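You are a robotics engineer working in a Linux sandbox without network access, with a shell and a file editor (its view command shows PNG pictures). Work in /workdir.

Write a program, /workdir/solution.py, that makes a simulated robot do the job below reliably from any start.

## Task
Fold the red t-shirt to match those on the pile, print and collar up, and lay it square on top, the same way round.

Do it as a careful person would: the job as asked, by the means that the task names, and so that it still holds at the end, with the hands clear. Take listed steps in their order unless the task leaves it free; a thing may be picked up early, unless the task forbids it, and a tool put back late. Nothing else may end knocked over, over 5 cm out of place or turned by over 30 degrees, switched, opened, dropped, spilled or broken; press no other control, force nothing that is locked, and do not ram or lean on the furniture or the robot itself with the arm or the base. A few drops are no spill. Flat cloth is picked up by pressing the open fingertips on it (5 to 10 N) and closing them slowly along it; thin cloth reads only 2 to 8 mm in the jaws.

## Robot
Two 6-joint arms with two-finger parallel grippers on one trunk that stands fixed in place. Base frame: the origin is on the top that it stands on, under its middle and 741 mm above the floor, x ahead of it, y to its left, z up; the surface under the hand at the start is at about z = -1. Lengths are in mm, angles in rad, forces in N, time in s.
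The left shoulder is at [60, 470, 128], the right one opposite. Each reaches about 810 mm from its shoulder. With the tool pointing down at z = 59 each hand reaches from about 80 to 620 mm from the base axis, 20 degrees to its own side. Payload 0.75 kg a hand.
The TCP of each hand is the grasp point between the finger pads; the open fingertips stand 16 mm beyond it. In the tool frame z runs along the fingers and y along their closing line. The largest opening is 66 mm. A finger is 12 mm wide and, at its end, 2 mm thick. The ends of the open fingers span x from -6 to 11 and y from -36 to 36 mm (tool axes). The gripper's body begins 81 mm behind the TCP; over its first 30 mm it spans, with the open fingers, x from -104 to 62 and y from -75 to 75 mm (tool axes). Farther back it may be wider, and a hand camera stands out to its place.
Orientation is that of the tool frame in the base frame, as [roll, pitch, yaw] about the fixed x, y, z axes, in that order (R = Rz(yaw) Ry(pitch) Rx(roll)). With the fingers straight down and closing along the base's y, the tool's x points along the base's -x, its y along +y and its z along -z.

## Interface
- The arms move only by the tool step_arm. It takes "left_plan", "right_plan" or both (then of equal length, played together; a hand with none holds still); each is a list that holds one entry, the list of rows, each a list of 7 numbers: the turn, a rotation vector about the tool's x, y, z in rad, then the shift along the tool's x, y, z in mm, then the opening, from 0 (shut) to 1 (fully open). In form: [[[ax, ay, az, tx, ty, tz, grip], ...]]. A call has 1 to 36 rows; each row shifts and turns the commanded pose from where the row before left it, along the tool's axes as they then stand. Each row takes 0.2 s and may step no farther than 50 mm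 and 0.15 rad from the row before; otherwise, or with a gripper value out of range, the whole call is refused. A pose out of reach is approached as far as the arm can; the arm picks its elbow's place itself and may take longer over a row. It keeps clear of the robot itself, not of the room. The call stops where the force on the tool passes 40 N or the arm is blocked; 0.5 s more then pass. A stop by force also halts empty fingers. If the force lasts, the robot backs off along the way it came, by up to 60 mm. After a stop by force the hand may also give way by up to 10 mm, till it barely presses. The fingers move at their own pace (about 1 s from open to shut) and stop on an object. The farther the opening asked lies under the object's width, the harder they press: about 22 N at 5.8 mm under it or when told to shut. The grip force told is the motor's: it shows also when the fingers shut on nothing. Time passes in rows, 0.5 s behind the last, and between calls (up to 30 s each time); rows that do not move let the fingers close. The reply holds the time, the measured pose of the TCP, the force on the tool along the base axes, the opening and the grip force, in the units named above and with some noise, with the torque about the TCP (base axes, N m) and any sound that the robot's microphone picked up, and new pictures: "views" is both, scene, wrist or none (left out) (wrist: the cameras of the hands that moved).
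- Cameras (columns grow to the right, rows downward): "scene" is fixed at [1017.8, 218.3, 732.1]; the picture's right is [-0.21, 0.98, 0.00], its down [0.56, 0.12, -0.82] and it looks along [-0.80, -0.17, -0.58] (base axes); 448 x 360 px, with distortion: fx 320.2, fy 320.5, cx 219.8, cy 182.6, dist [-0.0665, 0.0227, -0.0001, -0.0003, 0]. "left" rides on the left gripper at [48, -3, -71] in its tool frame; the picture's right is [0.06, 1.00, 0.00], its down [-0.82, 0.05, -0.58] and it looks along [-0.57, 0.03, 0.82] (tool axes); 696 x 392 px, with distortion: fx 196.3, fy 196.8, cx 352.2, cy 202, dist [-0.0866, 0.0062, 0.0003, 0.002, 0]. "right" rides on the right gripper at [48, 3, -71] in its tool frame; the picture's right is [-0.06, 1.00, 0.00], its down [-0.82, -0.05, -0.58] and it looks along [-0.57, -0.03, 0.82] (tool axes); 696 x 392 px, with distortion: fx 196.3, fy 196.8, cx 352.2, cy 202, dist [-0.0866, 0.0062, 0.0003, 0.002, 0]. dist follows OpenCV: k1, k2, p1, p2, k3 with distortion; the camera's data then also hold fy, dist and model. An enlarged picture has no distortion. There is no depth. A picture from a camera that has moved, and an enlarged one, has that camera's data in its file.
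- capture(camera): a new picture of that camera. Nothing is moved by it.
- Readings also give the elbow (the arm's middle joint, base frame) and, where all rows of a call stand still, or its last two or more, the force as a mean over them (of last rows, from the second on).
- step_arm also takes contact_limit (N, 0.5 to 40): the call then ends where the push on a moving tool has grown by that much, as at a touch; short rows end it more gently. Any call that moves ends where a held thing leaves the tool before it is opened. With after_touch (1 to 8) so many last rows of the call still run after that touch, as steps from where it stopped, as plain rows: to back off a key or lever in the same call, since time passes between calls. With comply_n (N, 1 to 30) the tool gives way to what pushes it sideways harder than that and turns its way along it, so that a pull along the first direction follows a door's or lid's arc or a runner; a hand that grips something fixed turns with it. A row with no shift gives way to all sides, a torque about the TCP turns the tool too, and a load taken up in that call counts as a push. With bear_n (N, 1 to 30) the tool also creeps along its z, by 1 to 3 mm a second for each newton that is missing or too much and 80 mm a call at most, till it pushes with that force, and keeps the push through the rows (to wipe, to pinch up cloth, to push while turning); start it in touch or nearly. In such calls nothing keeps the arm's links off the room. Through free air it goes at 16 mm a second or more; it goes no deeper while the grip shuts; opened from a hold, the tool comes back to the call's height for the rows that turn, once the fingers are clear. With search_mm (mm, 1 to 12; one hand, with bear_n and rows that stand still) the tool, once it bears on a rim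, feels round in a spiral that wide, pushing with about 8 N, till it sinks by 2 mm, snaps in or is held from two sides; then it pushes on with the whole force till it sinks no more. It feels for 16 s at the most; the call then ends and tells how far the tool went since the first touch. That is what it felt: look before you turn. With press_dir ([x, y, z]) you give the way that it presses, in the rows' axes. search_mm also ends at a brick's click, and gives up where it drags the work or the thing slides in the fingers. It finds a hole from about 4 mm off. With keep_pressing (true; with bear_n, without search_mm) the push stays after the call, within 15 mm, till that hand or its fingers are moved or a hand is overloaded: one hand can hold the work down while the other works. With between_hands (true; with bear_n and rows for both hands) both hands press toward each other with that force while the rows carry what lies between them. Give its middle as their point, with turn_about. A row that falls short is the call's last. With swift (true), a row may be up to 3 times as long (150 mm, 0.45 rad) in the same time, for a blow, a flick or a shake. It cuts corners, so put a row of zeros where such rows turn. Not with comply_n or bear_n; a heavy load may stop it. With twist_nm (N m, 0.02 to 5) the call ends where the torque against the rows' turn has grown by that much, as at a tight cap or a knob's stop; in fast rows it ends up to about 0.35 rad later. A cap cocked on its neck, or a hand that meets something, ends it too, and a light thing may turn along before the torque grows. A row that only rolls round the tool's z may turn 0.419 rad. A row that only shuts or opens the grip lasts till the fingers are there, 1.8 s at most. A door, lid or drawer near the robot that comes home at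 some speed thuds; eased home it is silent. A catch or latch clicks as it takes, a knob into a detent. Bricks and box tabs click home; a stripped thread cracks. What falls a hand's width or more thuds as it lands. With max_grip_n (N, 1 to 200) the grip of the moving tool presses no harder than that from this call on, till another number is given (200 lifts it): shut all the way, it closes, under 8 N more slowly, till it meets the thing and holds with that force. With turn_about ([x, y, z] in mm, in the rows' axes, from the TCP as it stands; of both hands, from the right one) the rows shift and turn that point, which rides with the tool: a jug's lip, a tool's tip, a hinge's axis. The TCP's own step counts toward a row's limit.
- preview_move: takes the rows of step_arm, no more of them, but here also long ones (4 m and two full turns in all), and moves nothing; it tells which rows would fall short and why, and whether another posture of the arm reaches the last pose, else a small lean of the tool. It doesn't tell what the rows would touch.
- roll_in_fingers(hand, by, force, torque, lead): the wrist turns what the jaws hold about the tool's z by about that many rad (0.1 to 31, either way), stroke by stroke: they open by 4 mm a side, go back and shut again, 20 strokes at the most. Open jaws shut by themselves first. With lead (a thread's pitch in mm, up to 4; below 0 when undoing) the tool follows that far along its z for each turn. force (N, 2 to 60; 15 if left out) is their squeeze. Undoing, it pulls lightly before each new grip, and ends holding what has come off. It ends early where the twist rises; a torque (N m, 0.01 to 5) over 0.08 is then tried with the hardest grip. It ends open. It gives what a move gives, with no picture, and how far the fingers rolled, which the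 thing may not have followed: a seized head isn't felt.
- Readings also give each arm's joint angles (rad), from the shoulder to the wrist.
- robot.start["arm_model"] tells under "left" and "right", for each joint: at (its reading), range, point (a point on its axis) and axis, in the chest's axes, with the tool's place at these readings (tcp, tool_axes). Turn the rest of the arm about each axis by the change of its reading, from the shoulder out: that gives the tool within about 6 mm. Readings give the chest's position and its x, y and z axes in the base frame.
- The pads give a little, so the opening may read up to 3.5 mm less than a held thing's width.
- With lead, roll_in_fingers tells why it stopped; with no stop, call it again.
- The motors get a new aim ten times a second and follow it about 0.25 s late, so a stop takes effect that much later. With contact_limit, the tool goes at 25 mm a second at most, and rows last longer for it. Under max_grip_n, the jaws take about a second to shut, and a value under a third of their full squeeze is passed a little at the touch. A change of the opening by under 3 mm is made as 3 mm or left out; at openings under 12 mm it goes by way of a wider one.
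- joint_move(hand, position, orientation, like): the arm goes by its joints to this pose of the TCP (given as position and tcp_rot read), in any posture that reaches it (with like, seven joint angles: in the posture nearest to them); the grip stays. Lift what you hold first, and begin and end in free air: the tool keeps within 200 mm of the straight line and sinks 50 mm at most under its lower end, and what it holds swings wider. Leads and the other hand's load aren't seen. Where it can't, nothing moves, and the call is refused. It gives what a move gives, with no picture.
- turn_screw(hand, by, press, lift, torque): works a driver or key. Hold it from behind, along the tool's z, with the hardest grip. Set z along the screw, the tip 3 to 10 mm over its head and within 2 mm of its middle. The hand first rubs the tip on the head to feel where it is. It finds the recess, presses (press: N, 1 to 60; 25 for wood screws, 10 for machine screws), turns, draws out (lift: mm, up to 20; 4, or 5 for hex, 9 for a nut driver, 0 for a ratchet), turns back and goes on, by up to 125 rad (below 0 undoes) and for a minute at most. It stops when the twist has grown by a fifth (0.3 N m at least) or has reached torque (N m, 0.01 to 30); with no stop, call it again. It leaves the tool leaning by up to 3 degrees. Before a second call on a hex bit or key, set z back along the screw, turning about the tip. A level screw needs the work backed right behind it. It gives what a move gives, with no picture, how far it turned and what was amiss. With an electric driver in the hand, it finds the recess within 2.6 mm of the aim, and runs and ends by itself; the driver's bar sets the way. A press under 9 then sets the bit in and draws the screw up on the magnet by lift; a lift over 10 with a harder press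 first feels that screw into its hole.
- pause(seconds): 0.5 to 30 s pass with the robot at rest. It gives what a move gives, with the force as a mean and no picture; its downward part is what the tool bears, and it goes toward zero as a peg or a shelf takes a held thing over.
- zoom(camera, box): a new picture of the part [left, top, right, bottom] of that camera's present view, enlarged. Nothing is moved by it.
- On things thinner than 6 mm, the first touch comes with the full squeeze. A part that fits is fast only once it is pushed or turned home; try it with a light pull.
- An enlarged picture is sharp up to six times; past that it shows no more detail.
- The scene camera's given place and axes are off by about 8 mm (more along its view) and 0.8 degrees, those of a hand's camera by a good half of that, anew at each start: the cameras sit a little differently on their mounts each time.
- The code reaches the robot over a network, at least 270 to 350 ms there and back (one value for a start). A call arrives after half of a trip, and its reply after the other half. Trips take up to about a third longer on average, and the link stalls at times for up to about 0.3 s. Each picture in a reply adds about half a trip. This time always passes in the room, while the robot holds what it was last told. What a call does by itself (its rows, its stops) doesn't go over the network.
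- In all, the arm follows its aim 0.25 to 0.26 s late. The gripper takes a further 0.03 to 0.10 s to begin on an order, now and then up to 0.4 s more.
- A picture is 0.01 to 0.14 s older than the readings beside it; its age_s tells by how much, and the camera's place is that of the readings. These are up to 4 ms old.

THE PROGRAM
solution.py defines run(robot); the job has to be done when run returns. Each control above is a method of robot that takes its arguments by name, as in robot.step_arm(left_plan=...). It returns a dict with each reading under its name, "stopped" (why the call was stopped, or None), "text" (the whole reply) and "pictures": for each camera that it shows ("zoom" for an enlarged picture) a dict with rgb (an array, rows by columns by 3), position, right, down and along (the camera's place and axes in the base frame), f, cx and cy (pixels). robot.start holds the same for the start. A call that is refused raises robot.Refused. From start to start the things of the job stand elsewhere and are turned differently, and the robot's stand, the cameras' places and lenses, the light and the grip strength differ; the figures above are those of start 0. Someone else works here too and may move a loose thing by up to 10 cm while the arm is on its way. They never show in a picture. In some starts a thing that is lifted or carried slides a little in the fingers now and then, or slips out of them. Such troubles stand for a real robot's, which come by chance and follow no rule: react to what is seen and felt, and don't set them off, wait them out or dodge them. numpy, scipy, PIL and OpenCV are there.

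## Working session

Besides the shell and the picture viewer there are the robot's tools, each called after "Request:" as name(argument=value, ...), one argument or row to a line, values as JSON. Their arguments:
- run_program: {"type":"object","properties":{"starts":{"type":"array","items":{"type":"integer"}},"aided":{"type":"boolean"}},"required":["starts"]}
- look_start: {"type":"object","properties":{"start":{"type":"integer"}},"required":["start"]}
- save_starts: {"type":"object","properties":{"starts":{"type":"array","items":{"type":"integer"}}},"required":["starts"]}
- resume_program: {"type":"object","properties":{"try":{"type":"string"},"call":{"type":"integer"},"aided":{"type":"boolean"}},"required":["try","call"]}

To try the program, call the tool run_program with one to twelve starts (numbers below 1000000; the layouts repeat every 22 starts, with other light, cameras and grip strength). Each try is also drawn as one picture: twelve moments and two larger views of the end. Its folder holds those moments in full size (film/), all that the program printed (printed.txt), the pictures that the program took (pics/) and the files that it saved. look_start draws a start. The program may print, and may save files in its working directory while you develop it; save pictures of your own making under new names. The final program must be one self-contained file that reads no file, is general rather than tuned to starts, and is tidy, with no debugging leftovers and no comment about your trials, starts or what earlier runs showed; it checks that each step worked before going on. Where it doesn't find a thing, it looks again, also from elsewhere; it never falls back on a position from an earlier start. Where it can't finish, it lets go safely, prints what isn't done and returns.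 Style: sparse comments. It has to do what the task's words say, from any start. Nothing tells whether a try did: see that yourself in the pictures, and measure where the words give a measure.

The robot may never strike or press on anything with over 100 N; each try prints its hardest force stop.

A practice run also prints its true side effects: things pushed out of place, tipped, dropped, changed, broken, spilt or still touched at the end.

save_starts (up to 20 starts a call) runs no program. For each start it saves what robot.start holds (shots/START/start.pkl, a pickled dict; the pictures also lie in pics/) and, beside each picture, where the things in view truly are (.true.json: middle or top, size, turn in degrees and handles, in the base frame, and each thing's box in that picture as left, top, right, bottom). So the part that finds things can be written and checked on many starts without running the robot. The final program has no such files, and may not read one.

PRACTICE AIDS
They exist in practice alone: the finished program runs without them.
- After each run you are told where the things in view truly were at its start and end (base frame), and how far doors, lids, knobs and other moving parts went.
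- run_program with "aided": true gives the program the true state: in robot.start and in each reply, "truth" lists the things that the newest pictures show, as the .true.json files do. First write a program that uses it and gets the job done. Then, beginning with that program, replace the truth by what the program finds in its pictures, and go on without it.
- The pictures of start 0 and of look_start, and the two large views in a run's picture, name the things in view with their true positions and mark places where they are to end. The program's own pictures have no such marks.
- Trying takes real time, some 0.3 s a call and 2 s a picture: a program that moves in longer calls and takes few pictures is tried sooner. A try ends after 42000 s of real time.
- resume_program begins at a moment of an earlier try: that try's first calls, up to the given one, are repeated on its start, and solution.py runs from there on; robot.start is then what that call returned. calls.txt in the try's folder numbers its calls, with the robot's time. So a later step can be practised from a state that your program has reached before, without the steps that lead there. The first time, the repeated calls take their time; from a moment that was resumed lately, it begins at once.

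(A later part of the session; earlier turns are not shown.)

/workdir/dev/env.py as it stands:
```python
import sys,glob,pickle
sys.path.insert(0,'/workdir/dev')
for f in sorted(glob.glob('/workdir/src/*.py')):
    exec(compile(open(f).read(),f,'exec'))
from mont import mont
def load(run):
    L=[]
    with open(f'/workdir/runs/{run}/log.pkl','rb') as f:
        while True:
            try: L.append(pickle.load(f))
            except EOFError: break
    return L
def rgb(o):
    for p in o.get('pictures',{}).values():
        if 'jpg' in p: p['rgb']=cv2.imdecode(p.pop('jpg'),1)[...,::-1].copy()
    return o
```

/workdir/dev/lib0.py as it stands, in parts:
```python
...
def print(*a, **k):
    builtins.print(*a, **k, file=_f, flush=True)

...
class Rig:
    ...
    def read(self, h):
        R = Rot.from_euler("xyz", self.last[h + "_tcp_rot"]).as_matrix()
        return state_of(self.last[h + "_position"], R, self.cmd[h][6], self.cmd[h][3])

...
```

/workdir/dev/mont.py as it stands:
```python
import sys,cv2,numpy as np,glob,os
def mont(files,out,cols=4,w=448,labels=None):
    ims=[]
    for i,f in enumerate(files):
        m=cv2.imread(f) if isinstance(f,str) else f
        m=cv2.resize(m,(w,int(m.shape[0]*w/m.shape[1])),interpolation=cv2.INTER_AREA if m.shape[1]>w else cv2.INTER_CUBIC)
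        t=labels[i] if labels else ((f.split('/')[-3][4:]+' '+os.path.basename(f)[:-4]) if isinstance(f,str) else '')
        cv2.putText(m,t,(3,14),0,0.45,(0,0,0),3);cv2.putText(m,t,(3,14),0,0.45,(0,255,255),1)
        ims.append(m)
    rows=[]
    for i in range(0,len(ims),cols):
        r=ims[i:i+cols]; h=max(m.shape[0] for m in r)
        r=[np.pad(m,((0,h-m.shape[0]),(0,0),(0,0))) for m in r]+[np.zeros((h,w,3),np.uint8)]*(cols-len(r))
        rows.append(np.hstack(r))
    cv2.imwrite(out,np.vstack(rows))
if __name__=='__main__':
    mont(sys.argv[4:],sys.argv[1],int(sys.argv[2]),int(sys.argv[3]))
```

View /workdir/pics/b.png

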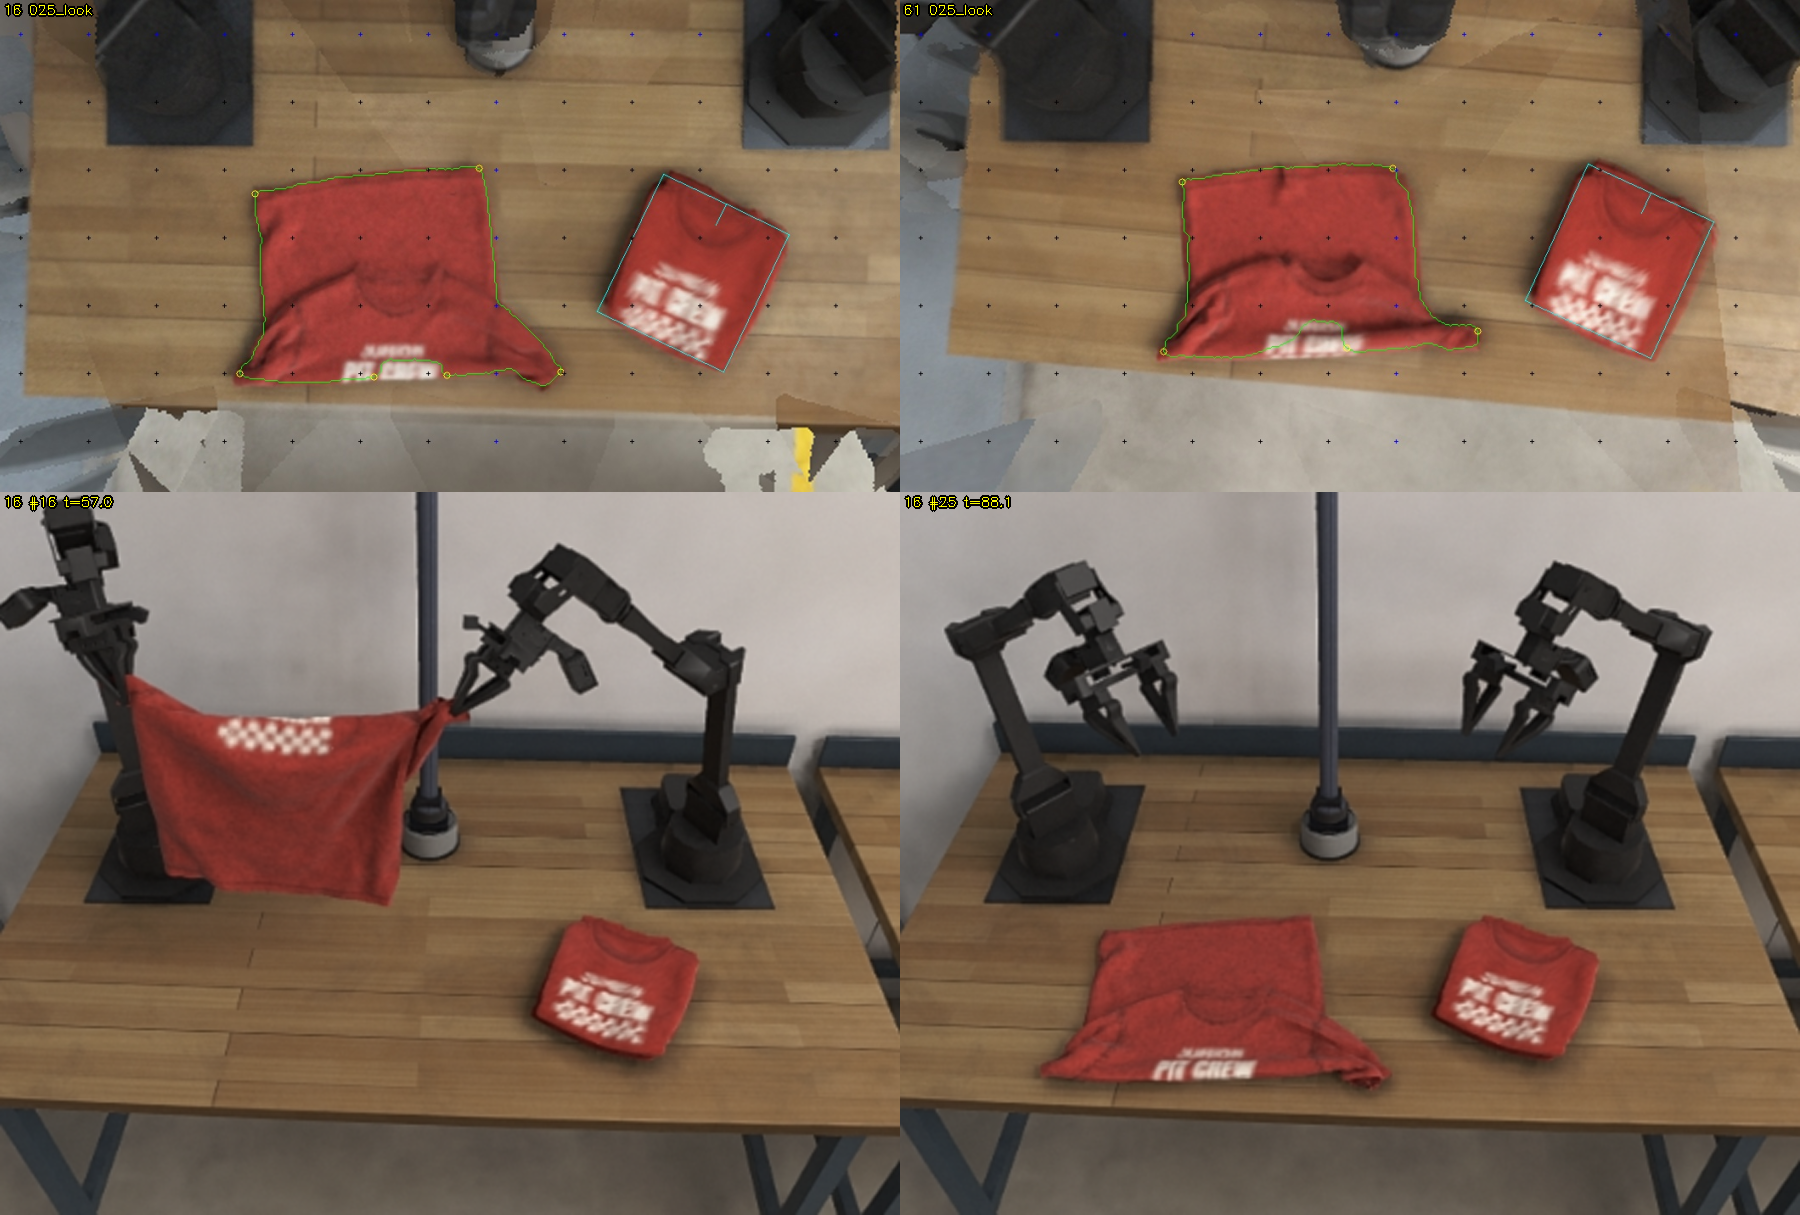

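```bash
cd /workdir && cat > /tmp/a.py <<'E'
exec(open('/workdir/dev/env.py').read())
L=load('007_start16')
for t in L[0][3]['truth']: print(t)
for l in L[-3:]:
    for t in l[3].get('truth',[]): print(l[0],t)
print(L[14][3]['text'] if L[14][3] else L[15][3]['text'])
E
python3 /tmp/a.py; which gcc cc g++ clang; python3 -c "import numba" ; pip list 2>/dev/null | head -30
```

```text
{'name': 'red t-shirt', 'centre': [402.0, -169.0, 26.0], 'corners': [[496.0, -265.0, 11.0], [412.0, -64.0, 9.0], [289.0, -133.0, 2.0], [402.0, -270.0, 5.0]], 'top_z': 84.0, 'own_corners': [[480.0, -190.0, -2.0], [413.0, -141.0, 1.0], [414.0, -84.0, -3.0], [458.0, -259.0, -3.0]], 'lies_open': 0.17, 'neck': [303.0, -145.0, 5.0]}
{'name': 'folded red t-shirt', 'centre': [349.0, 290.0, 27.0], 'size': [215.0, 244.0, 21.0], 'yaw': 67.0, 'tilt': 0, 'foot_top_z': [17.0, 38.0]}
{'name': 'folded red t-shirt', 'centre': [339.0, 287.0, 6.0], 'size': [215.0, 244.0, 21.0], 'yaw': 64.0, 'tilt': 0, 'foot_top_z': [-5.0, 18.0]}
23 {'name': 'red t-shirt', 'centre': [407.0, -163.0, 3.0], 'corners': [[516.0, -381.0, 13.0], [517.0, 80.0, 5.0], [197.0, -24.0, 6.0], [235.0, -359.0, -2.0]], 'top_z': 32.0, 'own_corners': [[235.0, -359.0, -2.0], [198.0, -29.0, -2.0], [494.0, 77.0, 3.0], [492.0, -361.0, 3.0]], 'lies_open': 0.63, 'neck': [349.0, -146.0, 2.0]}
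23 {'name': 'folded red t-shirt', 'centre': [349.0, 290.0, 27.0], 'size': [215.0, 244.0, 21.0], 'yaw': 67.0, 'tilt': 0, 'foot_top_z': [17.0, 38.0]}
23 {'name': 'folded red t-shirt', 'centre': [339.0, 287.0, 6.0], 'size': [215.0, 244.0, 21.0], 'yaw': 64.0, 'tilt': 0, 'foot_top_z': [-5.0, 18.0]}
24 {'name': 'red t-shirt', 'centre': [407.0, -163.0, 3.0], 'corners': [[516.0, -381.0, 13.0], [517.0, 80.0, 5.0], [197.0, -24.0, 6.0], [235.0, -359.0, -2.0]], 'top_z': 32.0, 'own_corners': [[235.0, -359.0, -2.0], [198.0, -29.0, -2.0], [494.0, 77.0, 3.0], [492.0, -361.0, 3.0]], 'lies_open': 0.63, 'neck': [349.0, -146.0, 2.0]}
24 {'name': 'folded red t-shirt', 'centre': [349.0, 290.0, 27.0], 'size': [215.0, 244.0, 21.0], 'yaw': 67.0, 'tilt': 0, 'foot_top_z': [17.0, 38.0]}
24 {'name': 'folded red t-shirt', 'centre': [339.0, 287.0, 6.0], 'size': [215.0, 244.0, 21.0], 'yaw': 64.0, 'tilt': 0, 'foot_top_z': [-5.0, 18.0]}
25 {'name': 'red t-shirt', 'centre': [407.0, -163.0, 3.0], 'corners': [[516.0, -381.0, 13.0], [517.0, 80.0, 5.0], [197.0, -24.0, 6.0], [235.0, -359.0, -2.0]], 'top_z': 32.0, 'own_corners': [[235.0, -359.0, -2.0], [198.0, -29.0, -2.0], [494.0, 77.0, 3.0], [492.0, -361.0, 3.0]], 'lies_open': 0.63, 'neck': [349.0, -146.0, 2.0]}
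25 {'name': 'folded red t-shirt', 'centre': [349.0, 290.0, 27.0], 'size': [215.0, 244.0, 21.0], 'yaw': 67.0, 'tilt': 0, 'foot_top_z': [17.0, 38.0]}
25 {'name': 'folded red t-shirt', 'centre': [339.0, 287.0, 6.0], 'size': [215.0, 244.0, 21.0], 'yaw': 64.0, 'tilt': 0, 'foot_top_z': [-5.0, 18.0]}
t: 44.9
left_position: [408.5, -72.2, 27.8]
left_tcp_rot: [3.131, -0.435, -1.609]
left_force: [-6.6, 8.0, -0.1]
left_moment: [-0.06, -0.1, 0.02]
left_gripper_width: 57.0
left_grip_force: 0.0
left_joint angles: [0.913, 0.97, 0.0, 0.731, 0.314, 1.122, 2.351]
left_elbow: [232.1, 246.9, 247.8]
right_position: [472.3, -253.1, 40.3]
right_tcp_rot: [-3.133, 0.066, 2.585]
right_force: [1.0, 1.2, 2.9]
right_moment: [-0.12, 0.21, -0.01]
right_gripper_width: 60.0
right_grip_force: 0.0
right_joint angles: [0.511, 0.473, 0.0, 1.539, -0.07, 1.107, 1.098]
right_elbow: [225.7, -377.1, 368.0]
left joints allow a turn about the tool's z of: [5.411, -0.698]
right joints allow a turn about the tool's z of: [1.92, -4.014]
chest position: [-0.2, -0.1, 128.1]
chest axes: [[1.0, 0.0, 0.0], [0.0, 1.0, 0.0], [0.0, 0.0, 1.0]]which: no gcc in (/usr/local/sbin:/usr/local/bin:/usr/sbin:/usr/bin:/sbin:/bin)
which: no cc in (/usr/local/sbin:/usr/local/bin:/usr/sbin:/usr/bin:/sbin:/bin)
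which: no g++ in (/usr/local/sbin:/usr/local/bin:/usr/sbin:/usr/bin:/sbin:/bin)
which: no clang in (/usr/local/sbin:/usr/local/bin:/usr/sbin:/usr/bin:/sbin:/bin)
Traceback (most recent call last):
  File "<string>", line 1, in <module>
    import numba
ModuleNotFoundError: No module named 'numba'
```

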